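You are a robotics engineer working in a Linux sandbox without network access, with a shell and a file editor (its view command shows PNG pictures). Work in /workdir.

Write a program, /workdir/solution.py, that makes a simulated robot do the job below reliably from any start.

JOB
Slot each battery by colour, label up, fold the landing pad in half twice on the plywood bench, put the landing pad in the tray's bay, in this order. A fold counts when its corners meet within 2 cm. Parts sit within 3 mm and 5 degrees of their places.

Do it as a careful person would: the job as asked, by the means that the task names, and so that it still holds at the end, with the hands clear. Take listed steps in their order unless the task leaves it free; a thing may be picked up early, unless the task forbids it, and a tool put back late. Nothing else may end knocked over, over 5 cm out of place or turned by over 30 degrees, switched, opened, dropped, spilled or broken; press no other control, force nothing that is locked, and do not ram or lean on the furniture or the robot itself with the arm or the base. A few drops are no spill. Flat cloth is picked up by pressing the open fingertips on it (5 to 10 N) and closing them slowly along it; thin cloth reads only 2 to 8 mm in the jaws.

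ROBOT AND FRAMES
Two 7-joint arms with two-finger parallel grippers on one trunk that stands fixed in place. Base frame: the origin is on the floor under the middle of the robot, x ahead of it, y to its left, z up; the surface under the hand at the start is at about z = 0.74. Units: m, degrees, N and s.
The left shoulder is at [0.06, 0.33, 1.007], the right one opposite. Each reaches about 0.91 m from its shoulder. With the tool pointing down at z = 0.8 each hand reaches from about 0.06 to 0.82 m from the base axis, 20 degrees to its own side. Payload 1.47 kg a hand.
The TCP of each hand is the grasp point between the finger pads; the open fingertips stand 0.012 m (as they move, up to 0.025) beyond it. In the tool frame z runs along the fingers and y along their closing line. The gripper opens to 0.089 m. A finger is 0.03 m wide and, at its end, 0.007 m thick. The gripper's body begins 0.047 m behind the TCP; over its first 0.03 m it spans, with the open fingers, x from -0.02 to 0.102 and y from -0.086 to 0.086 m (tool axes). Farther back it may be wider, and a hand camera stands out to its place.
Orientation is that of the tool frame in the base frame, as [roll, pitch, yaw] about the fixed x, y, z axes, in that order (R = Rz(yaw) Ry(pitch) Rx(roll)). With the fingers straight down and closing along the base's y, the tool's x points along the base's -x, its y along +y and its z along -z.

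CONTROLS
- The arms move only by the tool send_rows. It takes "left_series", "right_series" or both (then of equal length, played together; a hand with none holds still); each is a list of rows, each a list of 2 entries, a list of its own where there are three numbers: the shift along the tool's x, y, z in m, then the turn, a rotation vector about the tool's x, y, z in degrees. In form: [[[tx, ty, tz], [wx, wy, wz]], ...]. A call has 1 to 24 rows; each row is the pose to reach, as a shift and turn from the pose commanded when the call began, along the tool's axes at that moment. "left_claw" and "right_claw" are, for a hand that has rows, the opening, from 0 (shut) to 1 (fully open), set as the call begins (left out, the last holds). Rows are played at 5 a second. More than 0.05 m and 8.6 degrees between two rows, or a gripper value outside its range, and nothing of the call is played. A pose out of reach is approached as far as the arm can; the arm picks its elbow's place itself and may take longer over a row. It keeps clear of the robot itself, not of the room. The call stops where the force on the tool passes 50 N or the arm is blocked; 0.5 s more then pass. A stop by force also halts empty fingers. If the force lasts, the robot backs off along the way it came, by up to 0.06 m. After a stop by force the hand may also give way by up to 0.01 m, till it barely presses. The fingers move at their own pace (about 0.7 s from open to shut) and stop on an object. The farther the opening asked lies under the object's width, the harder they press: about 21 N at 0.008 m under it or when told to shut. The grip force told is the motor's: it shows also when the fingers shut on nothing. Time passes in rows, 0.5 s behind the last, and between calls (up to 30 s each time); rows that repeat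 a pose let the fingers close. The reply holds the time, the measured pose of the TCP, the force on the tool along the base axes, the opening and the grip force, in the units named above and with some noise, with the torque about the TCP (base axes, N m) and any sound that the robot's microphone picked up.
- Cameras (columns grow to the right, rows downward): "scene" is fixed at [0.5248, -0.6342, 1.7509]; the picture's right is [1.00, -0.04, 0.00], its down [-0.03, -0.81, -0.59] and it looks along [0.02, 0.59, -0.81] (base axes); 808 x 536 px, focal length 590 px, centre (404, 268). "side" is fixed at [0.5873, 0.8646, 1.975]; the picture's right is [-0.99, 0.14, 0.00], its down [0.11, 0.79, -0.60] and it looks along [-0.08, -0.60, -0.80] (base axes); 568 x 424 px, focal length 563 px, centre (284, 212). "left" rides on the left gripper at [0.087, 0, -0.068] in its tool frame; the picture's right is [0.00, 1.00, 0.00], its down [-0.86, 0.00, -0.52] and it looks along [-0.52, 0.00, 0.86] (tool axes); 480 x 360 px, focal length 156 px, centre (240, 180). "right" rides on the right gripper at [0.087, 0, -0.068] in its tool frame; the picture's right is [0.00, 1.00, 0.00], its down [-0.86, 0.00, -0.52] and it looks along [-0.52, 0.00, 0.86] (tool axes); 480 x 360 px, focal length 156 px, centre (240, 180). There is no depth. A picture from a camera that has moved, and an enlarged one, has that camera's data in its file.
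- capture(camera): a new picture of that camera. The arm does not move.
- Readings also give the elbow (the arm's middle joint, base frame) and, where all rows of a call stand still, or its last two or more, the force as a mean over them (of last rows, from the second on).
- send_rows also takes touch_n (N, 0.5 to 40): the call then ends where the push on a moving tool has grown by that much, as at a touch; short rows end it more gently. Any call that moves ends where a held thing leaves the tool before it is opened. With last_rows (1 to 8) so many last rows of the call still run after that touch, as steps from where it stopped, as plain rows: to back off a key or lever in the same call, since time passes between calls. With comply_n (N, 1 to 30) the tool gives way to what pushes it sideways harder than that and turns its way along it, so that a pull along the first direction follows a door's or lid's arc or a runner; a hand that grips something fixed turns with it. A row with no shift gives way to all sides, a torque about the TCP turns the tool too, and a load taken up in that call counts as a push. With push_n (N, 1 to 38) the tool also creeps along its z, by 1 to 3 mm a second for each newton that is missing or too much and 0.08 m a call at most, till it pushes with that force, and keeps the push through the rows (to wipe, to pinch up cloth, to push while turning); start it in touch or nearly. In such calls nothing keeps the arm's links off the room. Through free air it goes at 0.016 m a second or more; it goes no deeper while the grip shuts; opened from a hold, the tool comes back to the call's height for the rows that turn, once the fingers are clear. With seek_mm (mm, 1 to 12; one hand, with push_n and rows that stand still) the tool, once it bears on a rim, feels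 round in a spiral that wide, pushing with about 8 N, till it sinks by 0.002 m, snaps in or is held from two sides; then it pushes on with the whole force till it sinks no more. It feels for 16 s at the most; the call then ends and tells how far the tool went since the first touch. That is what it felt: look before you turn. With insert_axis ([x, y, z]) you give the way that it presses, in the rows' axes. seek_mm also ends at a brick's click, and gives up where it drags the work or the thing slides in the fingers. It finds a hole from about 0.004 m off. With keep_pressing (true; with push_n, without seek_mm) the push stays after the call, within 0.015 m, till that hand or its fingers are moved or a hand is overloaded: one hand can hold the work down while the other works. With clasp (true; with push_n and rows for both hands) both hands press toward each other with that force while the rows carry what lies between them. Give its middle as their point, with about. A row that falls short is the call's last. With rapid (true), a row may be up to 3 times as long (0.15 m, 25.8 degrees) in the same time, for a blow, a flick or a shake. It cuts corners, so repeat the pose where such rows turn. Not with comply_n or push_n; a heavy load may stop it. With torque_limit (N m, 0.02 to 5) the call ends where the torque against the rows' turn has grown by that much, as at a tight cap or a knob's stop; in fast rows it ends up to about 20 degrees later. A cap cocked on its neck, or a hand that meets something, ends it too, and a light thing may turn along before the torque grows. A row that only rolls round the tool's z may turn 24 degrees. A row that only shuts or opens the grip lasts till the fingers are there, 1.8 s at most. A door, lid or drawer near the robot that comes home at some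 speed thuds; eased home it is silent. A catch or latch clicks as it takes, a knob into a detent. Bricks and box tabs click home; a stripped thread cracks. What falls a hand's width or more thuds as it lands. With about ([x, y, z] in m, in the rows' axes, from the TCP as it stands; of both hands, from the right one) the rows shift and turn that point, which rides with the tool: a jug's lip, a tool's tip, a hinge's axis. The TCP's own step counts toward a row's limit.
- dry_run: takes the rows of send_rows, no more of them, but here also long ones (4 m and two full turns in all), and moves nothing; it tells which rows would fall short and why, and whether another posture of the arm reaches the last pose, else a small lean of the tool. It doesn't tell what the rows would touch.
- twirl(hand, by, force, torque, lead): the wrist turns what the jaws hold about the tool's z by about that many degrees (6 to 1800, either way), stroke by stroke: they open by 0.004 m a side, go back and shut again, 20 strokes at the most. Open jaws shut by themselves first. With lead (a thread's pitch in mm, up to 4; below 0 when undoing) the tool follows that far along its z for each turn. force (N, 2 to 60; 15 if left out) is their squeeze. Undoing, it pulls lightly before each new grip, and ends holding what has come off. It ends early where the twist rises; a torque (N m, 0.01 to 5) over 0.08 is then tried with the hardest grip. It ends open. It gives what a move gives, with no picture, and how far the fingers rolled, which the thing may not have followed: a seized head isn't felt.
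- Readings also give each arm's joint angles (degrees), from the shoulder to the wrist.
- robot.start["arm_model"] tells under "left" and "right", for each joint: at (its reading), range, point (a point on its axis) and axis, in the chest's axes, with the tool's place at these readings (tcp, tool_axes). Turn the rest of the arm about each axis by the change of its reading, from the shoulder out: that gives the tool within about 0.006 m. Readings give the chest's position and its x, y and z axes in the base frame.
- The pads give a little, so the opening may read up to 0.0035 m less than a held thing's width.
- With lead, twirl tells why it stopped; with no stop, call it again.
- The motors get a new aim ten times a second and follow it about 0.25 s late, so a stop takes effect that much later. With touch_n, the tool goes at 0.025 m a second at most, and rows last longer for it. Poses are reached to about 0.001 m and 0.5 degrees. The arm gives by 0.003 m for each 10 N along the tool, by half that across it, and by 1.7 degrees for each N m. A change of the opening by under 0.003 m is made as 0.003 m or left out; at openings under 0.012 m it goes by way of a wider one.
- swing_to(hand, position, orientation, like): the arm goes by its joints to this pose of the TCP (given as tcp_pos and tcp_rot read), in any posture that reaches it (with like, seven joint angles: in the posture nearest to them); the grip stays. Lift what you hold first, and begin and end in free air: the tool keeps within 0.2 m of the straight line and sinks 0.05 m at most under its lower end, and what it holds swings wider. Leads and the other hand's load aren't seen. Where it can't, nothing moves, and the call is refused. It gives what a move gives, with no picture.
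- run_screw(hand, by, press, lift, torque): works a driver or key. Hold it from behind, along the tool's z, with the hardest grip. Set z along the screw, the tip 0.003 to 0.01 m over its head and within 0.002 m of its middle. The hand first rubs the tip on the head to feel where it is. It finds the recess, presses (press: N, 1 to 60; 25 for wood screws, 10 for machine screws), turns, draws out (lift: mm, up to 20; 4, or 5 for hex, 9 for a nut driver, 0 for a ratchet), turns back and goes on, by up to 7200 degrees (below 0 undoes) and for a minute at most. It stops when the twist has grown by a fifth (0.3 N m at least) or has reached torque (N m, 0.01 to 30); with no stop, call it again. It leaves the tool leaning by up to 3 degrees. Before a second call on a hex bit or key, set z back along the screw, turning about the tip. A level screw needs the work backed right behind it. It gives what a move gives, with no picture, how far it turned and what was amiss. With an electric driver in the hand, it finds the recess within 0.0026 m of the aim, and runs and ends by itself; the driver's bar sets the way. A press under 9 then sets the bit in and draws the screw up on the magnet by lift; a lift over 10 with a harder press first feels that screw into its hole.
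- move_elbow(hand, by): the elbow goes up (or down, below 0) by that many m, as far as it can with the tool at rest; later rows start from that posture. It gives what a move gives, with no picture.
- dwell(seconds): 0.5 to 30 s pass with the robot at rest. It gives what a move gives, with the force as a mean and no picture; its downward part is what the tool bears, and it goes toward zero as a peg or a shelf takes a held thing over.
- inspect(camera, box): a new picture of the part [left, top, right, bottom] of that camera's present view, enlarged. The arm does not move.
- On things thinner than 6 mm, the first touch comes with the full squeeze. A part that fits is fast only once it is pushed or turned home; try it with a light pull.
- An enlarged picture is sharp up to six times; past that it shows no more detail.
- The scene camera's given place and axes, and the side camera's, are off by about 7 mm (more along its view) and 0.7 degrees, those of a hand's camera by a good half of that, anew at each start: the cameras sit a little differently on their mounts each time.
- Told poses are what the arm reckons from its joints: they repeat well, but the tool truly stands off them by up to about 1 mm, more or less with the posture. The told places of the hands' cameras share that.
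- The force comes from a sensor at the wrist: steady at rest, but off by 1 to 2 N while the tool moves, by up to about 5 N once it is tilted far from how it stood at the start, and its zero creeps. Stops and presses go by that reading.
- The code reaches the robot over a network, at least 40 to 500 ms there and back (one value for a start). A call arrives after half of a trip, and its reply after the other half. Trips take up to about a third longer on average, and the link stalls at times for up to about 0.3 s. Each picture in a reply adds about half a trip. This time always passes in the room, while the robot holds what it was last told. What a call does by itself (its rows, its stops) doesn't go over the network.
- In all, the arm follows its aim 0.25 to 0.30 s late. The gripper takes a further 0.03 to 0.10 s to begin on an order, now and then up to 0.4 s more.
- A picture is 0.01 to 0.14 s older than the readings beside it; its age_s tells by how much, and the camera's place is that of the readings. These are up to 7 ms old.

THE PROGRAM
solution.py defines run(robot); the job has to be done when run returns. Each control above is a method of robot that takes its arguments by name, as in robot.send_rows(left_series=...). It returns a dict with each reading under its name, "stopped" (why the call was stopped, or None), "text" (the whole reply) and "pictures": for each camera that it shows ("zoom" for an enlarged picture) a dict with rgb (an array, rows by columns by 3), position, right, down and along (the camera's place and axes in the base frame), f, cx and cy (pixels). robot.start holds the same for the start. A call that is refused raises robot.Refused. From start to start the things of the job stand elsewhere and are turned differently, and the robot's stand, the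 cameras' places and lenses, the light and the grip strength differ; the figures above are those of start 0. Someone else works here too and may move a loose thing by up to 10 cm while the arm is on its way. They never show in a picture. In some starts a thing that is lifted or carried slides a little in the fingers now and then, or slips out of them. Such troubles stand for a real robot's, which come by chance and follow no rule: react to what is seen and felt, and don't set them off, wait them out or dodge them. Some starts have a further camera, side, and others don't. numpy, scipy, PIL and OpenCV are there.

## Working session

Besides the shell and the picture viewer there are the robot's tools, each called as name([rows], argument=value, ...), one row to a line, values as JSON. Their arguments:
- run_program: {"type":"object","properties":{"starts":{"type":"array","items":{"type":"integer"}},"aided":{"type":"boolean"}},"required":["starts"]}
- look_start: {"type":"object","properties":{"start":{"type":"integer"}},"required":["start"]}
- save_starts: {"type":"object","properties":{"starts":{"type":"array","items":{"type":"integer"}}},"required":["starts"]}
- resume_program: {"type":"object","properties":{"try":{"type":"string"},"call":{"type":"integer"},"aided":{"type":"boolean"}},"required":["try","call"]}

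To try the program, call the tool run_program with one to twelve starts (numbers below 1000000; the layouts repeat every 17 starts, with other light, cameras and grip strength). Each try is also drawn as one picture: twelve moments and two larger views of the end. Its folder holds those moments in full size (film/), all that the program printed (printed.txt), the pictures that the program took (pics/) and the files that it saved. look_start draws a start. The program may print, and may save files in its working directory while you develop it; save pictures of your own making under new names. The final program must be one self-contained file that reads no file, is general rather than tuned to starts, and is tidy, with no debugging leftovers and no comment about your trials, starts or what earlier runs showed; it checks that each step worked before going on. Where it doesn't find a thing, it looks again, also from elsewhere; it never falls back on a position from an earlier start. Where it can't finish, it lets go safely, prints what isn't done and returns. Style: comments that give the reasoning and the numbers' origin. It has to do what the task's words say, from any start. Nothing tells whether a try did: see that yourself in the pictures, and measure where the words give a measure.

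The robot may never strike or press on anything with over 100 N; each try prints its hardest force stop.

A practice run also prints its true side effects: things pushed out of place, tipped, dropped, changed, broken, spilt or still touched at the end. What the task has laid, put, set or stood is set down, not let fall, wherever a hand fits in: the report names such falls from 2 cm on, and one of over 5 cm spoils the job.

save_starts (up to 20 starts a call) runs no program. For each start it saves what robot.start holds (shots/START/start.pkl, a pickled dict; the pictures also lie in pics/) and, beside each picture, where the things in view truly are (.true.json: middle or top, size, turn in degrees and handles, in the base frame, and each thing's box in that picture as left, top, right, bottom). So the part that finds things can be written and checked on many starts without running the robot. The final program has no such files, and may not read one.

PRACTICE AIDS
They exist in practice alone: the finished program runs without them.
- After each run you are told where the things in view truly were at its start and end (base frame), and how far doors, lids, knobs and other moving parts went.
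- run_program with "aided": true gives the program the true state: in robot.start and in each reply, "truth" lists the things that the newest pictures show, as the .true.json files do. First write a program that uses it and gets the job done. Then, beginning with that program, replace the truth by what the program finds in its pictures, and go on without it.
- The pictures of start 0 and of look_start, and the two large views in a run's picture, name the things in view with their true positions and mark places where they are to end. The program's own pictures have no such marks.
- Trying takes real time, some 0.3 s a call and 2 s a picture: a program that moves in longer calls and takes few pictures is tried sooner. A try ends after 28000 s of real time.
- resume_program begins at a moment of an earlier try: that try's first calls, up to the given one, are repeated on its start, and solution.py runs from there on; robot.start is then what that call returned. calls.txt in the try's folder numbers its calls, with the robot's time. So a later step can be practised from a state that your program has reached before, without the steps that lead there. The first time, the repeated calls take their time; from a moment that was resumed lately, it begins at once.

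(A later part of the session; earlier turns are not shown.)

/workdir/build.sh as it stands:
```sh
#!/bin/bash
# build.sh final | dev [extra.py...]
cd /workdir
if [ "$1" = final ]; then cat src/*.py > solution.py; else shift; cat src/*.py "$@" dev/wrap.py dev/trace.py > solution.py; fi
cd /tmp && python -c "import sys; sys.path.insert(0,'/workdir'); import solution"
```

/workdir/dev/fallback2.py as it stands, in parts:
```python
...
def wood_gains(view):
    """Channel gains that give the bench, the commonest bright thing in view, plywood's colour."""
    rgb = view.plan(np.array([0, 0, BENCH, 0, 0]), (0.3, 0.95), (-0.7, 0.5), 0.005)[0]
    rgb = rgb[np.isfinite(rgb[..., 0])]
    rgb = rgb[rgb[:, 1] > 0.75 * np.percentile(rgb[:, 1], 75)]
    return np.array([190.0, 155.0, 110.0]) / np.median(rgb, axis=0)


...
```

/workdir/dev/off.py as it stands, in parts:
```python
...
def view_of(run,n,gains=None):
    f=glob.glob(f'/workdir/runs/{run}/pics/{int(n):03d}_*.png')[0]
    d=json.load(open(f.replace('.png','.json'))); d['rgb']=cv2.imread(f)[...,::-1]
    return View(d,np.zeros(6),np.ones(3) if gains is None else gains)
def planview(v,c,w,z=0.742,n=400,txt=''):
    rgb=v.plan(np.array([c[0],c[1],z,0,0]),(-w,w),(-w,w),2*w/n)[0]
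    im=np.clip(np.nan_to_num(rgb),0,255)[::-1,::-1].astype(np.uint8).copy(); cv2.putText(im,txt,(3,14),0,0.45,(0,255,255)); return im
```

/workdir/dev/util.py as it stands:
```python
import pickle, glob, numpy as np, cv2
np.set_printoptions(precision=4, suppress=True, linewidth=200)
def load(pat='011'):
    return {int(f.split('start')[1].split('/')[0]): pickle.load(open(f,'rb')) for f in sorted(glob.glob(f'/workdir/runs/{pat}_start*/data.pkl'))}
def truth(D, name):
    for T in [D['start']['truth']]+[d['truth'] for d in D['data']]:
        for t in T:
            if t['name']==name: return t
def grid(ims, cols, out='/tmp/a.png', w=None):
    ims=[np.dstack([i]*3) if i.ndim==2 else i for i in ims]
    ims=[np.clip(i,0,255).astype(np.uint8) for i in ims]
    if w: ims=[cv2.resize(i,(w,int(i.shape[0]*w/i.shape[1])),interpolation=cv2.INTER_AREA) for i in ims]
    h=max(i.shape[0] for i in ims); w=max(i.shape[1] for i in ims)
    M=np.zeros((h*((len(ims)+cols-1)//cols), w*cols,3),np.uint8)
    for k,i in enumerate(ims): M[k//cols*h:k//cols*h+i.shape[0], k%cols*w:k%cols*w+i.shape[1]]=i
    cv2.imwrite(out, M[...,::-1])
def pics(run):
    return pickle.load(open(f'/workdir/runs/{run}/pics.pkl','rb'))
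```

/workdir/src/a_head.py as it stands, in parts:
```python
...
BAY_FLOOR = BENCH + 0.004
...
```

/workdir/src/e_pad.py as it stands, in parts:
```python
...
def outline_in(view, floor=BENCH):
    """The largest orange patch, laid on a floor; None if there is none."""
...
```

```bash
cd /workdir && cat src/b_vision.py; ./build.sh final; cp solution.py dev/fallback3.py; wc -l solution.py; python -m pyflakes solution.py 2>&1 | head
```

```text
# ---------------------------------------------------------------- pictures

class View:
    """A picture with its camera, corrected by the mount's error (shift, rotation vector)."""

    def __init__(self, picture, mount, gains):
        self.rgb = picture["rgb"].astype(np.float32) * np.float32(gains)
        self.f = picture["f"]
        self.centre = np.array([picture["cx"], picture["cy"]]) - 0.5
        self.told_place = np.array(picture["position"])
        self.told_axes = np.array([picture[name] for name in ("right", "down", "along")])
        self.remount(mount)

    def remount(self, mount):
        self.mount = mount
        self.place = self.told_place + mount[:3] @ self.told_axes
        self.axes = Rotation.from_rotvec(-mount[3:], degrees=True).as_matrix() @ self.told_axes
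        return self

    def project(self, points):
        d = (points - self.place) @ self.axes.T
        return self.centre + self.f * d[..., :2] / np.maximum(d[..., 2:], 1e-3)

    def on_plane(self, pixels, origin, normal):
        rays = (pixels - self.centre) / self.f @ self.axes[:2] + self.axes[2]
        return self.place + rays * ((origin - self.place) @ normal / (rays @ normal))[..., None]

    def sample(self, points):
        """Colours at a 2-D array of points; NaN outside the picture."""
        uv = self.project(points).astype(np.float32)
        return cv2.remap(self.rgb, uv[..., 0], uv[..., 1], cv2.INTER_LINEAR,
                         borderValue=(np.nan,) * 3)

    def plan(self, pose, xs, ys, cell):
        """The colours and the points of a grid laid in the plane of a pose."""
        x, y = (np.arange(lo + cell / 2, hi, cell) for lo, hi in (xs, ys))
        axes = axes_of(pose)
        points = pose[:3] + x[:, None, None] * axes[0] + y[None, :, None] * axes[1]
        return self.sample(points), points

    def colour(self, pose, xs, ys):
        rgb = self.plan(pose, xs, ys, 0.001)[0].reshape(-1, 3)
        rgb = rgb[np.isfinite(rgb[:, 0])]
        return np.median(rgb, axis=0) if len(rgb) else np.ones(3)


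def chroma(rgb):
    """Colour apart from brightness: (0, 0) for grey."""
    r, g, b = np.moveaxis(np.log(np.maximum(rgb, 4.0)), -1, 0)
    return np.stack([r - g, b - g], axis=-1)


def paint(rgb):
    """High on white, pink, green and blue, even in shadow; low on black and on yellow print."""
    r, g, b = np.moveaxis(rgb, -1, 0)
    return b + 2 * np.abs(r - 1.2 * g + 0.2 * b) + np.maximum(b - g, 0)


def wood_gains(view):
    """Channel gains that give the bench, the commonest bright thing in view, plywood's colour."""
    rgb = view.plan(np.array([0, 0, BENCH, 0, 0]), (0.3, 0.95), (-0.7, 0.5), 0.005)[0]
    rgb = rgb[np.isfinite(rgb[..., 0])]
    rgb = rgb[rgb[:, 1] > 0.75 * np.percentile(rgb[:, 1], 75)]
    return np.array([190.0, 155.0, 110.0]) / np.median(rgb, axis=0)


def slopes(image, faint):
    """Gradients scaled to unit length, so that glare and shadow don't matter, unless faint."""
    image = cv2.GaussianBlur(image, (0, 0), 0.6)
    g = np.nan_to_num(np.dstack(np.gradient(image)))
    return (g / np.sqrt((g ** 2).sum(axis=2, keepdims=True) + faint ** 2)).astype(np.float32)


class Mark:
    """A flat pattern of known size: rectangles on a plain ground, each (x0, x1, y0, y1, shade).

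    All of them make the template by which it is found; the sides of the first few, which are
    sharp, then give its pose to a fraction of a millimetre.
    """

    def __init__(self, ground, rectangles, sharp):
        self.ground, self.rectangles = ground, rectangles
        self.darker = ground[4] > rectangles[0][4]
        points, normals = [], []
        for x0, x1, y0, y1, _ in rectangles[:sharp]:
            for t in np.linspace(0.15, 0.85, 4):
                x, y = x0 + t * (x1 - x0), y0 + t * (y1 - y0)
                points += [(x0, y, 0), (x1, y, 0), (x, y0, 0), (x, y1, 0)]
                normals += [(-1, 0, 0), (1, 0, 0), (0, -1, 0), (0, 1, 0)]
        self.points, self.normals = np.array(points), np.array(normals, float)

    @lru_cache
    def template(self, cell):
        x0, x1, y0, y1, shade = self.ground
        x, y = (np.arange(lo + cell / 2, hi, cell) for lo, hi in ((x0, x1), (y0, y1)))
        image = np.full((len(x), len(y)), shade, np.float32)
        for a, b, c, d, tone in self.rectangles:
            cover = np.outer(*(np.clip(np.minimum(t - lo, hi - t) / cell + 0.5, 0, 1)
                               for t, lo, hi in ((x, a, b), (y, c, d))))
            image += cover * (tone - image)
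        g = np.dstack(np.gradient(image))
        return (g / np.linalg.norm(g, axis=2).sum()).astype(np.float32)

    def matches(self, view, pose, radius, cell, least):
        """(score, pose) wherever in a pose's plane the picture's slopes are the template's."""
        x0, x1, y0, y1, _ = self.ground
        rgb, points = view.plan(pose, (x0 - radius, x1 + radius), (y0 - radius, y1 + radius), cell)
        # The strongest channel is high for every paint, blue too, and low for black.
        score = cv2.matchTemplate(slopes(rgb.max(axis=2), 4.0), self.template(cell), cv2.TM_CCORR)
        peaks = (score > least) & (score == cv2.dilate(score, np.ones((9, 9))))
        corner = np.array([x0 + cell / 2, y0 + cell / 2, 0]) @ axes_of(pose)
        return [(score[i, j], np.r_[points[i, j] - corner, pose[3:]])
                for i, j in np.argwhere(peaks)]

    def search(self, view, middle, radius, heights, yaws, cell=0.001, least=0.58):
        """The level poses that match, best first. A perfect match scores 1."""
        found = [hit for z, yaw in product(heights, yaws)
                 for hit in self.matches(view, np.r_[middle[:2], z, yaw, 0.0], radius, cell, least)]
        return [pose for _, pose in sorted(found, key=lambda hit: -hit[0])]

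    def edges(self, view, pose, reach, cone=90):
        """Pixels of the steepest step within reach of each edge point, and which are real.

        Only points within cone degrees of straight below the camera count.
        """
        axes = axes_of(pose)
        points, normals = pose[:3] + self.points @ axes, self.normals @ axes
        across = np.linspace(-1.3, 1.3, 53) * reach
        lines = points[:, None] + across[None, :, None] * normals[:, None]
        along = np.cross(normals, axes[2])[:, None]
        profile = paint(np.mean([view.sample(lines + t * along)
                                 for t in np.linspace(-0.002, 0.002, 7)], axis=0))
        rays = view.place - points
        steep = rays[:, 2] > np.cos(np.radians(cone)) * np.linalg.norm(rays, axis=1)
        inside = np.isfinite(profile).all(axis=1) & steep
        profile = np.nan_to_num(profile) * (1 if self.darker else -1)
        slope = gaussian_filter1d(profile, 2.0, axis=1, order=1)
        row, best = np.arange(len(points)), slope[:, 6:-6].argmax(axis=1) + 6
        a, b, c = (slope[row, best + k] for k in (-1, 0, 1))
        between = np.clip(0.5 * (a - c) / np.minimum(a - 2 * b + c, -1e-6), -1, 1)
        shift = across[best] + between * (across[1] - across[0])
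        step = profile[row, best + 6] - profile[row, best - 6]
        return view.project(points + shift[:, None] * normals), inside & (step > 8)

    def solve(self, sightings, pose, free):
        """Least squares over the free ones of the pose's numbers and the mount's 6 behind them.

        Returns the pose, the mount, and how many edge points fit to 0.5 mm.
        """
        scale = np.r_[[0.004] * 3, [4.0] * (len(pose) - 3), [0.004] * 3, [0.4] * 3]
        first = np.r_[pose, sightings[0][0].mount]

        def state(step):
            x = first.copy()
            x[free] += step * scale[free]
            return x

        def misfit(step):
            x = state(step)
            axes, errors = axes_of(x[:-6]), []
            for view, pixels, real in sightings:
                seen = (view.remount(x[-6:]).on_plane(pixels, x[:3], axes[2]) - x[:3]) @ axes.T
                errors.append(((seen - self.points) * self.normals).sum(axis=1)[real])
            # Edges are good to about 0.25 mm. The data sheet's 4 mm and 0.4 degrees for the
            # mount's error serve as its prior.
            return np.r_[np.concatenate(errors) / 0.00025, x[-6:] / scale[-6:], 0.1 * step]

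        step = np.zeros(len(free))
        for loss in ("soft_l1", "cauchy"):
            step = least_squares(misfit, step, loss=loss).x
        x = state(step)
        return x[:-6], x[-6:], int((np.abs(misfit(step)[:-6 - len(free)]) < 2).sum())

    def fit(self, view, pose, free=(0, 1, 3), reaches=(0.0025, 0.002, 0.0015), cone=90):
        """The refined pose, the number of edge points that bear it out, and those points."""
        for reach in reaches:
            sighting = (view, *self.edges(view, pose, reach, cone))
            pose, _, support = self.solve([sighting], pose, list(free))
        return pose, support, sighting


# Four bright strips on black foam; a black label with a line of yellow print on a bright pack.
STRIPS = Mark((-0.013, 0.06, -0.148, 0.148, 0.0),
              [(-0.0081, 0.0081, y - 0.0291, y + 0.0291, 1.0) for y in SLOT_Y], sharp=4)
YELLOW_PRINT = (-0.0166, 0.0166, -0.009, -0.0023)
LABEL = Mark((-0.035, 0.024, -0.0165, 0.0165, 1.0),
             [(-0.01923, 0.01923, -0.01382, 0.01382, 0.0), YELLOW_PRINT + (0.8,),
              (-0.0166, 0.0035, 0.004, 0.008, 0.4)], sharp=1)

Pack = namedtuple("Pack", "label slot")


def middle_of(label):
    """The middle of a pack's top, from its label's pose."""
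    return point_on(label, -LABEL_OFFSET)


def slot_for(rgb, strip_chromas):
    """The strip that has this colour. Glare pales a colour but keeps its hue."""
    c = chroma(rgb)
    errors = [np.linalg.norm(c - s * np.clip(c @ s / (s @ s + 1e-9), 0.3, 1.6))
              for s in strip_chromas]
    return int(np.argmin(errors))


def packs_in(view, middle, radius, strip_chromas, floors=(BENCH,)):
    """The packs that lie label up on one of the floors, within radius of a point."""
    packs = []
    for label in LABEL.search(view, middle, radius, np.add(floors, PACK[2]), range(0, 360, 8)):
        if any(np.linalg.norm(label[:2] - pack.label[:2]) < 0.03 for pack in packs):
            continue
        ink, black = (view.plan(label, YELLOW_PRINT[:2], ys, 0.001)[0].mean(axis=(0, 1))
                      for ys in (YELLOW_PRINT[2:], (0.0, 0.012)))
        body = view.colour(label, (-0.032, -0.022), (-0.012, 0.012))
        # A true label has yellow print, and beside that a part darker than the pack.
        ink_yellow, black_yellow = (rgb[:2].min() - rgb[2] for rgb in (ink, black))
        if ink_yellow > black_yellow + 20 and black_yellow < 15 and black.max() < 0.8 * body.max():
            packs.append(Pack(label, slot_for(body, strip_chromas)))
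    return packs


def print_seen(view, known):
    """The view with only its yellow print left, less that of the packs whose labels are known."""
    c = chroma(view.rgb)
    # The print's chroma is about (0.2, -1.1); plywood has (0.2, -0.35), the pad (0.9, -1.2).
    mask = np.uint8((np.abs(c[..., 0] - 0.2) < 0.25) & (c[..., 1] < -0.7) & (view.rgb[..., 1] > 40))
    printed_half = (-0.022, -0.015), (0.022, -0.015), (0.022, 0), (-0.022, 0)
    for label in known:
        rim = np.array([point_on(label, x, y) for x, y in printed_half])
        cv2.fillConvexPoly(mask, np.int32(view.project(rim)), 0)
    result = copy(view)
    result.rgb = np.float32(mask)
    return result


def print_place(views, near, radius, known):
    """The point in space at which most of the views see yellow print."""
    masks, peaks, span = [print_seen(view, known) for view in views], [], (-radius, radius)
    for z in np.arange(BENCH + 0.008, BENCH + 0.07, 0.004):
        plans = [mask.plan(np.r_[near[:2], z, 0, 0], span, span, 0.001) for mask in masks]
        votes = sum(np.sqrt(cv2.GaussianBlur(np.nan_to_num(seen), (0, 0), 7)) for seen, _ in plans)
        peaks.append((votes.max(), plans[0][1].reshape(-1, 3)[votes.argmax()]))
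    return max(peaks, key=lambda peak: peak[0])[1]


def tumbled_label(views, place):
    """The pose, with its roll, of a label whose print is at a place; None if there is none.

    All tilts are tried, each in the views that would see the label less than 72 degrees aslant.
    """
    best, hits = 0, []
    for turn in product(range(0, 360, 12), (-24, 0, 24), range(-108, 109, 18)):
        pose = np.r_[place, turn]
        pose[:3] = point_on(pose, 0, -np.mean(YELLOW_PRINT[2:]))
        normal, found = axes_of(pose)[2], []
        for view in views:
            if normal @ (view.place - place) > 0.3 * np.linalg.norm(view.place - place):
                matches = LABEL.matches(view, pose, 0.009, 0.0015, 0.4)
                found += [(*max(matches, key=lambda hit: hit[0]), view)] if matches else []
        total = sum(score - 0.4 for score, _, _ in found)
        if total > best:
            best, hits = total, found
    if len(hits) < 2:
        return None
    sightings = [LABEL.fit(view, pose, (0, 1, 2, 3), (0.003, 0.002))[2] for _, pose, view in hits]
    pose = np.mean([pose for _, pose, _ in hits], axis=0)
    for reach in (0.003, 0.002, 0.0015):
        pose, _, support = LABEL.solve(sightings, pose, list(range(6)))
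        sightings = [(view, *LABEL.edges(view, pose, reach)) for _, _, view in hits]
    return pose if support >= len(LABEL.points) else None


1438 solution.py
python3.13: No module named pyflakes
```

run_program(starts=[300,301,302,303,304,305,306,307,308,309,310,311])

```text
start 300: the program ran to its end; ended at 551 s after 334 calls; force stops 0; side effects: none; picture: runs/103_start300/film.png
truly, at the start (base frame, m): green flight pack middle [0.627, -0.217, 0.756], turned -97.0 degrees; pink flight pack middle [0.531, -0.084, 0.756], turned -88.0 degrees; white flight pack middle [0.552, -0.174, 0.756], turned -82.0 degrees; blue flight pack middle [0.608, -0.072, 0.756], turned -93.0 degrees; landing pad middle [0.626, 0.127, 0.741], its own corners [[0.451, 0.276, 0.741], [0.483, -0.05, 0.741], [0.811, -0.012, 0.741], [0.682, 0.156, 0.741]], 88% lying open; plywood bench top [0.625, -0.325, 0.74], turned -90.0 degrees; tray's bay top [0.714, -0.45, 0.744], turned -90.0 degrees; grey field tray middle [0.67, -0.45, 0.758], turned -90.0 degrees
truly, at the end (base frame, m): green flight pack middle [0.537, -0.339, 0.772], turned -90.0 degrees; pink flight pack middle [0.537, -0.414, 0.772], turned -90.0 degrees; white flight pack middle [0.538, -0.487, 0.772], turned -90.0 degrees; blue flight pack middle [0.538, -0.561, 0.772], turned -90.0 degrees; landing pad middle [0.712, -0.448, 0.748], its own corners [[0.628, -0.371, 0.745], [0.633, -0.371, 0.747], [0.63, -0.375, 0.75], [0.633, -0.368, 0.745]], 26% lying open; plywood bench top [0.625, -0.325, 0.74], turned -90.0 degrees; tray's bay top [0.714, -0.45, 0.744], turned -90.0 degrees; grey field tray middle [0.67, -0.45, 0.758], turned -90.0 degrees; white lead middle [0.6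, 0.535, 0.742]; yellow lead middle [0.6, 0.68, 0.742]

start 301: the program ran to its end; ended at 652 s after 330 calls; force stops 0; side effects: none; picture: runs/103_start301/film.png
truly, at the start (base frame, m): green flight pack middle [0.714, -0.039, 0.756], turned -89.0 degrees; pink flight pack middle [0.573, 0.136, 0.756], turned -71.0 degrees; white flight pack middle [0.603, -0.04, 0.756], turned -76.0 degrees; blue flight pack middle [0.674, 0.098, 0.756], turned -99.0 degrees; landing pad middle [0.736, 0.343, 0.741], its own corners [[0.577, 0.51, 0.741], [0.575, 0.182, 0.741], [0.905, 0.185, 0.741], [0.794, 0.366, 0.741]], 88% lying open; plywood bench top [0.675, -0.125, 0.74], turned -90.0 degrees; tray's bay top [0.764, -0.25, 0.744], turned -90.0 degrees; grey field tray middle [0.72, -0.25, 0.758], turned -90.0 degrees
truly, at the end (base frame, m): green flight pack middle [0.588, -0.139, 0.772], turned -90.0 degrees; pink flight pack middle [0.587, -0.214, 0.772], turned -90.0 degrees; white flight pack middle [0.587, -0.288, 0.772], turned -90.0 degrees; blue flight pack middle [0.588, -0.362, 0.772], turned -90.0 degrees; landing pad middle [0.768, -0.249, 0.748], its own corners [[0.686, -0.17, 0.745], [0.69, -0.163, 0.748], [0.688, -0.168, 0.749], [0.692, -0.169, 0.745]], 26% lying open; plywood bench top [0.675, -0.125, 0.74], turned -90.0 degrees; tray's bay top [0.764, -0.25, 0.744], turned -90.0 degrees; grey field tray middle [0.72, -0.25, 0.758], turned -90.0 degrees

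start 302: the program ran to its end; ended at 462 s after 294 calls; force stops 0; side effects: none; picture: runs/103_start302/film.png
truly, at the start (base frame, m): green flight pack middle [0.672, -0.087, 0.756], turned -95.0 degrees; pink flight pack middle [0.522, 0.023, 0.756], turned -79.0 degrees; white flight pack middle [0.521, -0.073, 0.756], turned -81.0 degrees; blue flight pack middle [0.639, 0.076, 0.756], turned -69.0 degrees; landing pad middle [0.696, 0.274, 0.741], its own corners [[0.552, 0.453, 0.741], [0.522, 0.127, 0.741], [0.851, 0.102, 0.741], [0.756, 0.292, 0.741]], 88% lying open; plywood bench top [0.625, -0.175, 0.74], turned -90.0 degrees; tray's bay top [0.714, -0.3, 0.744], turned -90.0 degrees; grey field tray middle [0.67, -0.3, 0.758], turned -90.0 degrees
truly, at the end (base frame, m): green flight pack middle [0.537, -0.19, 0.772], turned -90.0 degrees; pink flight pack middle [0.537, -0.264, 0.772], turned -90.0 degrees; white flight pack middle [0.538, -0.337, 0.772], turned -90.0 degrees; blue flight pack middle [0.538, -0.411, 0.772], turned -90.0 degrees; landing pad middle [0.715, -0.301, 0.747], its own corners [[0.638, -0.22, 0.746], [0.636, -0.22, 0.747], [0.634, -0.222, 0.749], [0.637, -0.217, 0.745]], 26% lying open; plywood bench top [0.625, -0.175, 0.74], turned -90.0 degrees; tray's bay top [0.714, -0.3, 0.744], turned -90.0 degrees; grey field tray middle [0.67, -0.3, 0.758], turned -90.0 degrees; white lead middle [0.6, 0.685, 0.742]

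start 303: the program ran to its end; ended at 552 s after 331 calls; force stops 0; side effects: none; picture: runs/103_start303/film.png
truly, at the start (base frame, m): green flight pack middle [0.667, -0.139, 0.756], turned -65.0 degrees; pink flight pack middle [0.577, -0.002, 0.756], turned -84.0 degrees; white flight pack middle [0.567, -0.124, 0.756], turned -118.0 degrees; blue flight pack middle [0.652, -0.018, 0.756], turned -95.0 degrees; landing pad middle [0.6, 0.225, 0.741], its own corners [[0.468, 0.414, 0.741], [0.416, 0.091, 0.741], [0.743, 0.043, 0.741], [0.661, 0.239, 0.741]], 88% lying open; plywood bench top [0.625, -0.275, 0.74], turned -90.0 degrees; tray's bay top [0.714, -0.4, 0.744], turned -90.0 degrees; grey field tray middle [0.67, -0.4, 0.758], turned -90.0 degrees
truly, at the end (base frame, m): green flight pack middle [0.538, -0.289, 0.772], turned -90.0 degrees; pink flight pack middle [0.538, -0.364, 0.772], turned -90.0 degrees; white flight pack middle [0.538, -0.438, 0.772], turned -90.0 degrees; blue flight pack middle [0.538, -0.511, 0.772], turned -90.0 degrees; landing pad middle [0.715, -0.4, 0.747], its own corners [[0.637, -0.318, 0.745], [0.641, -0.315, 0.748], [0.641, -0.319, 0.749], [0.639, -0.315, 0.745]], 26% lying open; plywood bench top [0.625, -0.275, 0.74], turned -90.0 degrees; tray's bay top [0.714, -0.4, 0.744], turned -90.0 degrees; grey field tray middle [0.67, -0.4, 0.758], turned -90.0 degrees; white lead middle [0.6, 0.585, 0.742]; white plug middle [0.698, 0.545, 0.746], turned -90.0 degrees; yellow lead middle [0.6, 0.73, 0.742]

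start 304: the program ran to its end; ended at 512 s after 305 calls; force stops 0; side effects: none; picture: runs/103_start304/film.png
truly, at the start (base frame, m): green flight pack middle [0.665, -0.072, 0.756], turned -89.0 degrees; pink flight pack middle [0.526, -0.024, 0.756], turned -81.0 degrees; white flight pack middle [0.575, -0.107, 0.756], turned -106.0 degrees; blue flight pack middle [0.635, 0.04, 0.756], turned -105.0 degrees; landing pad middle [0.697, 0.306, 0.741], its own corners [[0.537, 0.472, 0.741], [0.536, 0.145, 0.741], [0.866, 0.149, 0.741], [0.755, 0.33, 0.741]], 88% lying open; plywood bench top [0.625, -0.225, 0.74], turned -90.0 degrees; tray's bay top [0.714, -0.35, 0.744], turned -90.0 degrees; grey field tray middle [0.67, -0.35, 0.758], turned -90.0 degrees
truly, at the end (base frame, m): green flight pack middle [0.537, -0.24, 0.772], turned -90.0 degrees; pink flight pack middle [0.537, -0.313, 0.772], turned -90.0 degrees; white flight pack middle [0.538, -0.388, 0.772], turned -90.0 degrees; blue flight pack middle [0.537, -0.462, 0.772], turned -90.0 degrees; landing pad middle [0.717, -0.351, 0.747], its own corners [[0.639, -0.268, 0.746], [0.638, -0.272, 0.748], [0.637, -0.274, 0.749], [0.639, -0.267, 0.745]], 26% lying open; plywood bench top [0.625, -0.225, 0.74], turned -90.0 degrees; tray's bay top [0.714, -0.35, 0.744], turned -90.0 degrees; grey field tray middle [0.67, -0.35, 0.758], turned -90.0 degrees; white lead middle [0.6, 0.635, 0.742]; white plug middle [0.698, 0.595, 0.746], turned -90.0 degrees
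Stopped: the landing pad's corners don't meet. Not done: laying the pad in the bay.

start 305: the program ran to its end; ended at 470 s after 305 calls; force stops 0; side effects: none; picture: runs/103_start305/film.png
truly, at the start (base frame, m): green flight pack middle [0.624, -0.235, 0.756], turned -59.0 degrees; pink flight pack middle [0.532, -0.066, 0.756], turned -104.0 degrees; white flight pack middle [0.52, -0.178, 0.756], turned -109.0 degrees; blue flight pack middle [0.669, -0.097, 0.756], turned -101.0 degrees; landing pad middle [0.601, 0.171, 0.741], its own corners [[0.435, 0.331, 0.741], [0.447, 0.003, 0.741], [0.777, 0.021, 0.741], [0.658, 0.197, 0.741]], 88% lying open; plywood bench top [0.625, -0.325, 0.74], turned -90.0 degrees; tray's bay top [0.714, -0.45, 0.744], turned -90.0 degrees; grey field tray middle [0.67, -0.45, 0.758], turned -90.0 degrees
truly, at the end (base frame, m): green flight pack middle [0.538, -0.339, 0.772], turned -90.0 degrees; pink flight pack middle [0.537, -0.414, 0.772], turned -90.0 degrees; white flight pack middle [0.538, -0.488, 0.772], turned -90.0 degrees; blue flight pack middle [0.538, -0.562, 0.772], turned -90.0 degrees; landing pad middle [0.717, -0.445, 0.748], its own corners [[0.637, -0.366, 0.745], [0.641, -0.363, 0.748], [0.639, -0.367, 0.749], [0.638, -0.365, 0.745]], 26% lying open; plywood bench top [0.625, -0.325, 0.74], turned -90.0 degrees; tray's bay top [0.714, -0.45, 0.744], turned -90.0 degrees; grey field tray middle [0.67, -0.45, 0.758], turned -90.0 degrees; white lead middle [0.6, 0.535, 0.742]; yellow lead middle [0.6, 0.68, 0.742]; white plug middle [0.698, 0.495, 0.746], turned -90.0 degrees; white plug middle [0.698, 0.575, 0.746], turned -90.0 degrees

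start 306: the program ran to its end; ended at 428 s after 271 calls; force stops 0; side effects: none; picture: runs/103_start306/film.png
truly, at the start (base frame, m): green flight pack middle [0.62, -0.113, 0.756], turned -98.0 degrees; pink flight pack middle [0.568, -0.027, 0.756], turned -95.0 degrees; white flight pack middle [0.541, -0.11, 0.756], turned -74.0 degrees; blue flight pack middle [0.662, 0.009, 0.756], turned -113.0 degrees; landing pad middle [0.728, 0.26, 0.741], its own corners [[0.603, 0.454, 0.741], [0.539, 0.133, 0.741], [0.864, 0.073, 0.741], [0.789, 0.272, 0.741]], 88% lying open; plywood bench top [0.625, -0.225, 0.74], turned -90.0 degrees; tray's bay top [0.714, -0.35, 0.744], turned -90.0 degrees; grey field tray middle [0.67, -0.35, 0.758], turned -90.0 degrees
truly, at the end (base frame, m): green flight pack middle [0.537, -0.239, 0.772], turned -90.0 degrees; pink flight pack middle [0.538, -0.314, 0.772], turned -90.0 degrees; white flight pack middle [0.538, -0.388, 0.772], turned -90.0 degrees; blue flight pack middle [0.538, -0.462, 0.772], turned -91.0 degrees; landing pad middle [0.718, -0.348, 0.747], its own corners [[0.639, -0.271, 0.746], [0.637, -0.269, 0.747], [0.637, -0.273, 0.749], [0.639, -0.269, 0.745]], 27% lying open; plywood bench top [0.625, -0.225, 0.74], turned -90.0 degrees; tray's bay top [0.714, -0.35, 0.744], turned -90.0 degrees; grey field tray middle [0.67, -0.35, 0.758], turned -90.0 degrees; white lead middle [0.6, 0.635, 0.742]; white plug middle [0.698, 0.595, 0.746], turned -90.0 degrees

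start 307: the program ran to its end; ended at 488 s after 295 calls; force stops 0; side effects: none; picture: runs/103_start307/film.png
truly, at the start (base frame, m): green flight pack middle [0.621, -0.187, 0.756], turned -103.0 degrees; pink flight pack middle [0.532, -0.118, 0.756], turned -58.0 degrees; white flight pack middle [0.527, -0.215, 0.756], turned -88.0 degrees; blue flight pack middle [0.633, -0.062, 0.756], turned -109.0 degrees; landing pad middle [0.607, 0.151, 0.741], its own corners [[0.469, 0.335, 0.741], [0.428, 0.01, 0.741], [0.757, -0.026, 0.741], [0.668, 0.167, 0.741]], 88% lying open; plywood bench top [0.625, -0.325, 0.74], turned -90.0 degrees; tray's bay top [0.714, -0.45, 0.744], turned -90.0 degrees; grey field tray middle [0.67, -0.45, 0.758], turned -90.0 degrees
truly, at the end (base frame, m): green flight pack middle [0.537, -0.34, 0.772], turned -90.0 degrees; pink flight pack middle [0.537, -0.414, 0.772], turned -90.0 degrees; white flight pack middle [0.537, -0.487, 0.772], turned -90.0 degrees; blue flight pack middle [0.538, -0.562, 0.772], turned -90.0 degrees; landing pad middle [0.718, -0.442, 0.748], its own corners [[0.635, -0.364, 0.745], [0.642, -0.361, 0.748], [0.636, -0.367, 0.75], [0.64, -0.362, 0.745]], 27% lying open; plywood bench top [0.625, -0.325, 0.74], turned -90.0 degrees; tray's bay top [0.714, -0.45, 0.744], turned -90.0 degrees; grey field tray middle [0.67, -0.45, 0.758], turned -90.0 degrees; white lead middle [0.6, 0.535, 0.742]; yellow lead middle [0.6, 0.68, 0.742]; white plug middle [0.698, 0.495, 0.746], turned -90.0 degrees; white plug middle [0.698, 0.575, 0.746], turned -90.0 degrees

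start 308: the program ran to its end; ended at 518 s after 348 calls; force stops 0; side effects: none; picture: runs/103_start308/film.png
truly, at the start (base frame, m): green flight pack middle [0.625, -0.108, 0.756], turned -74.0 degrees; pink flight pack middle [0.543, 0.014, 0.756], turned -91.0 degrees; white flight pack middle [0.549, -0.097, 0.756], turned -73.0 degrees; blue flight pack middle [0.615, 0.042, 0.756], turned -106.0 degrees; landing pad middle [0.62, 0.303, 0.741], its own corners [[0.458, 0.467, 0.741], [0.461, 0.14, 0.741], [0.791, 0.148, 0.741], [0.677, 0.327, 0.741]], 88% lying open; plywood bench top [0.625, -0.225, 0.74], turned -90.0 degrees; tray's bay top [0.714, -0.35, 0.744], turned -90.0 degrees; grey field tray middle [0.67, -0.35, 0.758], turned -90.0 degrees
truly, at the end (base frame, m): green flight pack middle [0.537, -0.24, 0.772], turned -90.0 degrees; pink flight pack middle [0.538, -0.313, 0.772], turned -90.0 degrees; white flight pack middle [0.538, -0.387, 0.772], turned -90.0 degrees; blue flight pack middle [0.538, -0.461, 0.772], turned -90.0 degrees; landing pad middle [0.715, -0.351, 0.748], its own corners [[0.634, -0.272, 0.746], [0.637, -0.269, 0.747], [0.637, -0.274, 0.749], [0.632, -0.272, 0.745]], 25% lying open; plywood bench top [0.625, -0.225, 0.74], turned -90.0 degrees; tray's bay top [0.714, -0.35, 0.744], turned -90.0 degrees; grey field tray middle [0.67, -0.35, 0.758], turned -90.0 degrees; white lead middle [0.6, 0.635, 0.742]; white plug middle [0.698, 0.595, 0.746], turned -90.0 degrees

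start 309: the program ran to its end; ended at 423 s after 289 calls; force stops 0; side effects: none; picture: runs/103_start309/film.png
truly, at the start (base frame, m): green flight pack middle [0.614, -0.195, 0.756], turned -85.0 degrees; pink flight pack middle [0.533, -0.056, 0.757], turned -74.0 degrees; white flight pack middle [0.551, -0.185, 0.756], turned -79.0 degrees; blue flight pack middle [0.621, -0.062, 0.756], turned -89.0 degrees; landing pad middle [0.607, 0.132, 0.741], its own corners [[0.43, 0.278, 0.741], [0.464, -0.048, 0.741], [0.796, -0.003, 0.741], [0.66, 0.16, 0.741]], 89% lying open; plywood bench top [0.625, -0.325, 0.74], turned -90.0 degrees; tray's bay top [0.714, -0.45, 0.744], turned -90.0 degrees; grey field tray middle [0.67, -0.45, 0.758], turned -90.0 degrees
truly, at the end (base frame, m): green flight pack middle [0.537, -0.34, 0.772], turned -90.0 degrees; pink flight pack middle [0.538, -0.413, 0.772], turned -90.0 degrees; white flight pack middle [0.538, -0.488, 0.772], turned -90.0 degrees; blue flight pack middle [0.537, -0.562, 0.772], turned -90.0 degrees; landing pad middle [0.718, -0.444, 0.748], its own corners [[0.636, -0.364, 0.745], [0.641, -0.366, 0.747], [0.636, -0.371, 0.75], [0.643, -0.363, 0.745]], 26% lying open; plywood bench top [0.625, -0.325, 0.74], turned -90.0 degrees; tray's bay top [0.714, -0.45, 0.744], turned -90.0 degrees; grey field tray middle [0.67, -0.45, 0.758], turned -90.0 degrees; white lead middle [0.6, 0.535, 0.742]; yellow lead middle [0.6, 0.68, 0.742]; white plug middle [0.698, 0.495, 0.746], turned -90.0 degrees; white plug middle [0.698, 0.575, 0.746], turned -90.0 degrees

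start 310: the program ran to its end; ended at 498 s after 332 calls; force stops 0; side effects: none; picture: runs/103_start310/film.png
truly, at the start (base frame, m): green flight pack middle [0.646, -0.225, 0.756], turned -112.0 degrees; pink flight pack middle [0.568, -0.121, 0.756], turned -112.0 degrees; white flight pack middle [0.572, -0.218, 0.756], turned -120.0 degrees; blue flight pack middle [0.651, -0.054, 0.756], turned -75.0 degrees; landing pad middle [0.671, 0.148, 0.741], its own corners [[0.517, 0.318, 0.741], [0.507, -0.009, 0.741], [0.837, -0.014, 0.741], [0.73, 0.169, 0.741]], 88% lying open; plywood bench top [0.625, -0.325, 0.74], turned -90.0 degrees; tray's bay top [0.714, -0.45, 0.744], turned -90.0 degrees; grey field tray middle [0.67, -0.45, 0.758], turned -90.0 degrees
truly, at the end (base frame, m): green flight pack middle [0.537, -0.34, 0.772], turned -90.0 degrees; pink flight pack middle [0.538, -0.414, 0.772], turned -90.0 degrees; white flight pack middle [0.538, -0.487, 0.772], turned -90.0 degrees; blue flight pack middle [0.538, -0.561, 0.772], turned -90.0 degrees; landing pad middle [0.712, -0.454, 0.747], its own corners [[0.634, -0.372, 0.746], [0.636, -0.374, 0.747], [0.633, -0.378, 0.749], [0.633, -0.371, 0.745]], 26% lying open; plywood bench top [0.625, -0.325, 0.74], turned -90.0 degrees; tray's bay top [0.714, -0.45, 0.744], turned -90.0 degrees; grey field tray middle [0.67, -0.45, 0.758], turned -90.0 degrees; white lead middle [0.6, 0.535, 0.742]; white plug middle [0.698, 0.495, 0.746], turned -90.0 degrees; white plug middle [0.698, 0.575, 0.746], turned -90.0 degrees

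start 311: the program ran to its end; ended at 462 s after 307 calls; force stops 0; side effects: none; picture: runs/103_start311/film.png
truly, at the start (base frame, m): green flight pack middle [0.632, -0.166, 0.756], turned -82.0 degrees; pink flight pack middle [0.542, -0.04, 0.756], turned -106.0 degrees; white flight pack middle [0.557, -0.144, 0.756], turned -87.0 degrees; blue flight pack middle [0.64, -0.029, 0.756], turned -72.0 degrees; landing pad middle [0.617, 0.171, 0.741], its own corners [[0.452, 0.332, 0.741], [0.462, 0.005, 0.741], [0.792, 0.02, 0.741], [0.674, 0.196, 0.741]], 89% lying open; plywood bench top [0.625, -0.275, 0.74], turned -90.0 degrees; tray's bay top [0.714, -0.4, 0.744], turned -90.0 degrees; grey field tray middle [0.67, -0.4, 0.758], turned -90.0 degrees
truly, at the end (base frame, m): green flight pack middle [0.538, -0.29, 0.772], turned -90.0 degrees; pink flight pack middle [0.538, -0.364, 0.772], turned -90.0 degrees; white flight pack middle [0.538, -0.438, 0.772], turned -90.0 degrees; blue flight pack middle [0.537, -0.512, 0.772], turned -90.0 degrees; landing pad middle [0.714, -0.399, 0.748], its own corners [[0.63, -0.322, 0.746], [0.632, -0.32, 0.748], [0.63, -0.324, 0.749], [0.63, -0.322, 0.745]], 26% lying open; plywood bench top [0.625, -0.275, 0.74], turned -90.0 degrees; tray's bay top [0.714, -0.4, 0.744], turned -90.0 degrees; grey field tray middle [0.67, -0.4, 0.758], turned -90.0 degrees; white lead middle [0.6, 0.585, 0.742]; white plug middle [0.698, 0.545, 0.746], turned -90.0 degrees
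```

```bash
cd /workdir; ls runs/103_start304 runs/103_start304/pics | tail -22; tail -8 runs/103_start304/calls.txt | cut -c1-200; cat dev/off.py | head -40
```

```text
308_right.json
308_right.png
309_zoom.json
309_zoom.png
316_right.json
316_right.png
319_right.json
319_right.png
320_zoom.json
320_zoom.png
327_right.json
327_right.png
328_zoom.json
328_zoom.png
338_right.json
338_right.png
343_right.json
343_right.png
344_zoom.json
344_zoom.png
346_right.json
346_right.png
298 500.9 s send_rows
299 503.2 s send_rows
300 503.4 s capture
301 503.7 s inspect
302 507.6 s send_rows
303 507.8 s capture
304 508.9 s send_rows
305 512.2 s send_rows
import sys,json,glob; sys.path.insert(0,'/workdir/dev'); sys.path.insert(0,'/workdir')
from util import *
exec(''.join(open(f).read() for f in sorted(glob.glob('/workdir/src/*.py'))))
def view_of(run,n,gains=None):
    f=glob.glob(f'/workdir/runs/{run}/pics/{int(n):03d}_*.png')[0]
    d=json.load(open(f.replace('.png','.json'))); d['rgb']=cv2.imread(f)[...,::-1]
    return View(d,np.zeros(6),np.ones(3) if gains is None else gains)
def planview(v,c,w,z=0.742,n=400,txt=''):
    rgb=v.plan(np.array([c[0],c[1],z,0,0]),(-w,w),(-w,w),2*w/n)[0]
    im=np.clip(np.nan_to_num(rgb),0,255)[::-1,::-1].astype(np.uint8).copy(); cv2.putText(im,txt,(3,14),0,0.45,(0,255,255)); return im
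```

View /workdir/runs/103_start304/film.png

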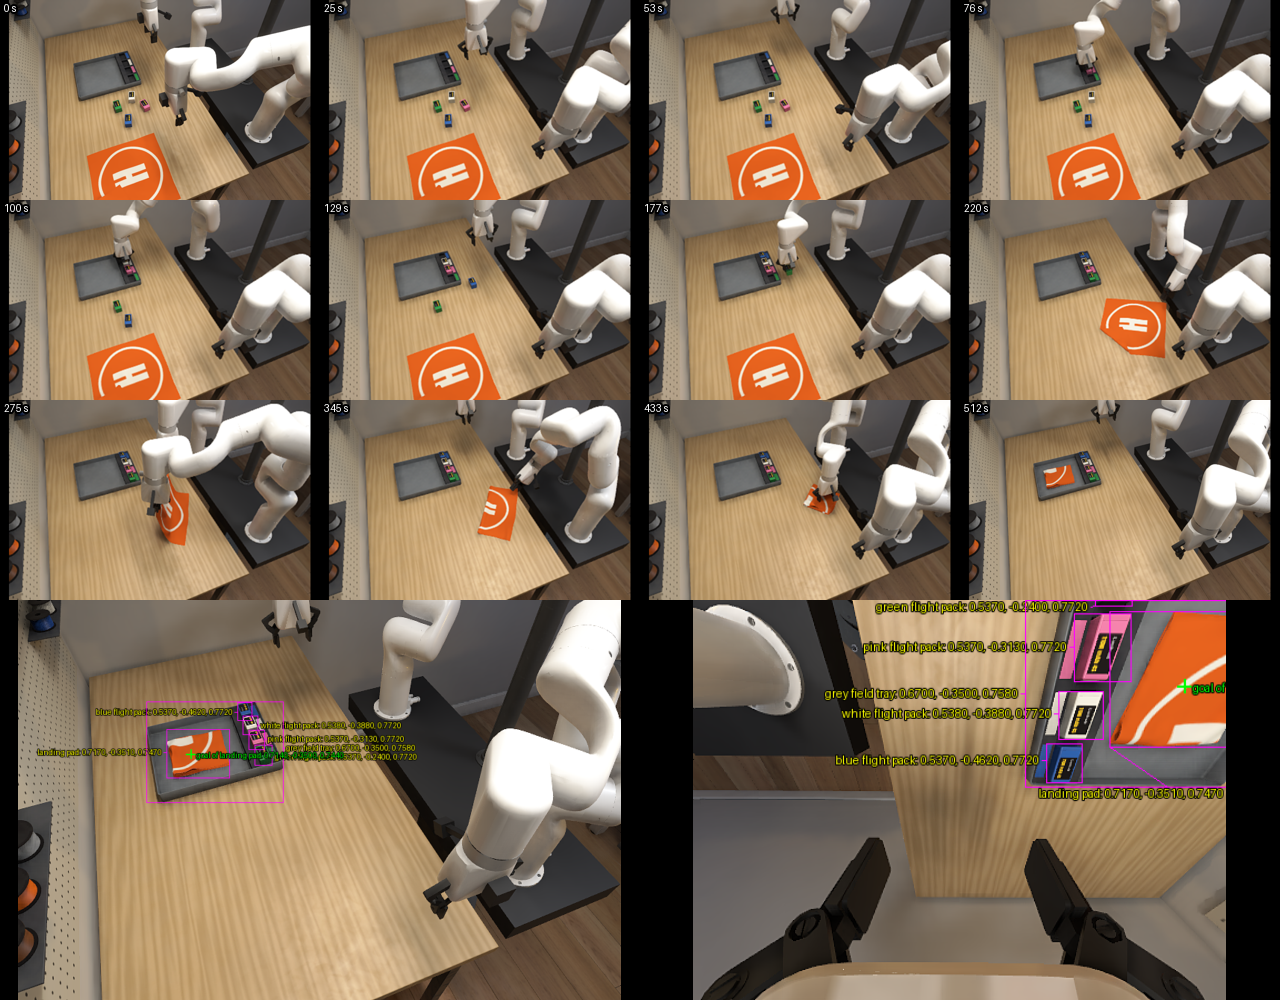

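```bash
cd /workdir && cat > /tmp/a.py <<'E'
exec(open('/workdir/dev/off.py').read())
import os
ims=[]
for s in range(300,312):
    run=f'103_start{s}'
    fs=sorted(glob.glob(f'/workdir/runs/{run}/pics/*_right.png'))
    ns=[int(os.path.basename(f)[:3]) for f in fs]
    ns=[n for n in ns if n>0]
    g=wood_gains(view_of(run,ns[0]))
    for n in (ns[-1],):
        v=view_of(run,n,g); o=outline_in(v,BAY_FLOOR)
        print(s,n,o.size.round(3),round(o.area/np.prod(o.size),2),round(o.turn), v.place.round(2))
        im=planview(v,o.middle,0.16,BAY_FLOOR+0.001,320,str(s))
        pts=((o.middle+0.16-o.points)/0.001)[:,::-1]
        cv2.polylines(im,[cv2.convexHull(np.int32(pts))],True,(0,255,0),1)
        ims.append(im)
cv2.imwrite('/tmp/m.png',np.vstack([np.hstack(ims[i:i+4]) for i in (0,4,8)])[...,::-1])
E
python /tmp/a.py
```

```text
300 375 [0.171 0.197] 0.91 -1 [ 0.76 -0.45  1.07]
301 376 [0.177 0.172] 0.96 0 [ 0.76 -0.25  1.07]
302 333 [0.176 0.17 ] 0.96 -2 [ 0.76 -0.3   1.07]
303 373 [0.181 0.19 ] 0.93 -4 [ 0.76 -0.4   1.07]
304 346 [0.201 0.211] 0.89 -3 [ 0.76 -0.35  1.07]
305 345 [0.169 0.169] 0.95 -2 [ 0.76 -0.45  1.07]
306 308 [0.168 0.171] 0.95 0 [ 0.76 -0.35  1.07]
307 335 [0.179 0.183] 0.93 0 [ 0.76 -0.45  1.07]
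308 388 [0.168 0.169] 0.97 -2 [ 0.76 -0.35  1.07]
309 327 [0.178 0.174] 0.94 1 [ 0.76 -0.45  1.07]
310 373 [0.177 0.168] 0.95 -1 [ 0.76 -0.45  1.07]
311 347 [0.17  0.166] 0.95 2 [ 0.76 -0.4   1.07]
```

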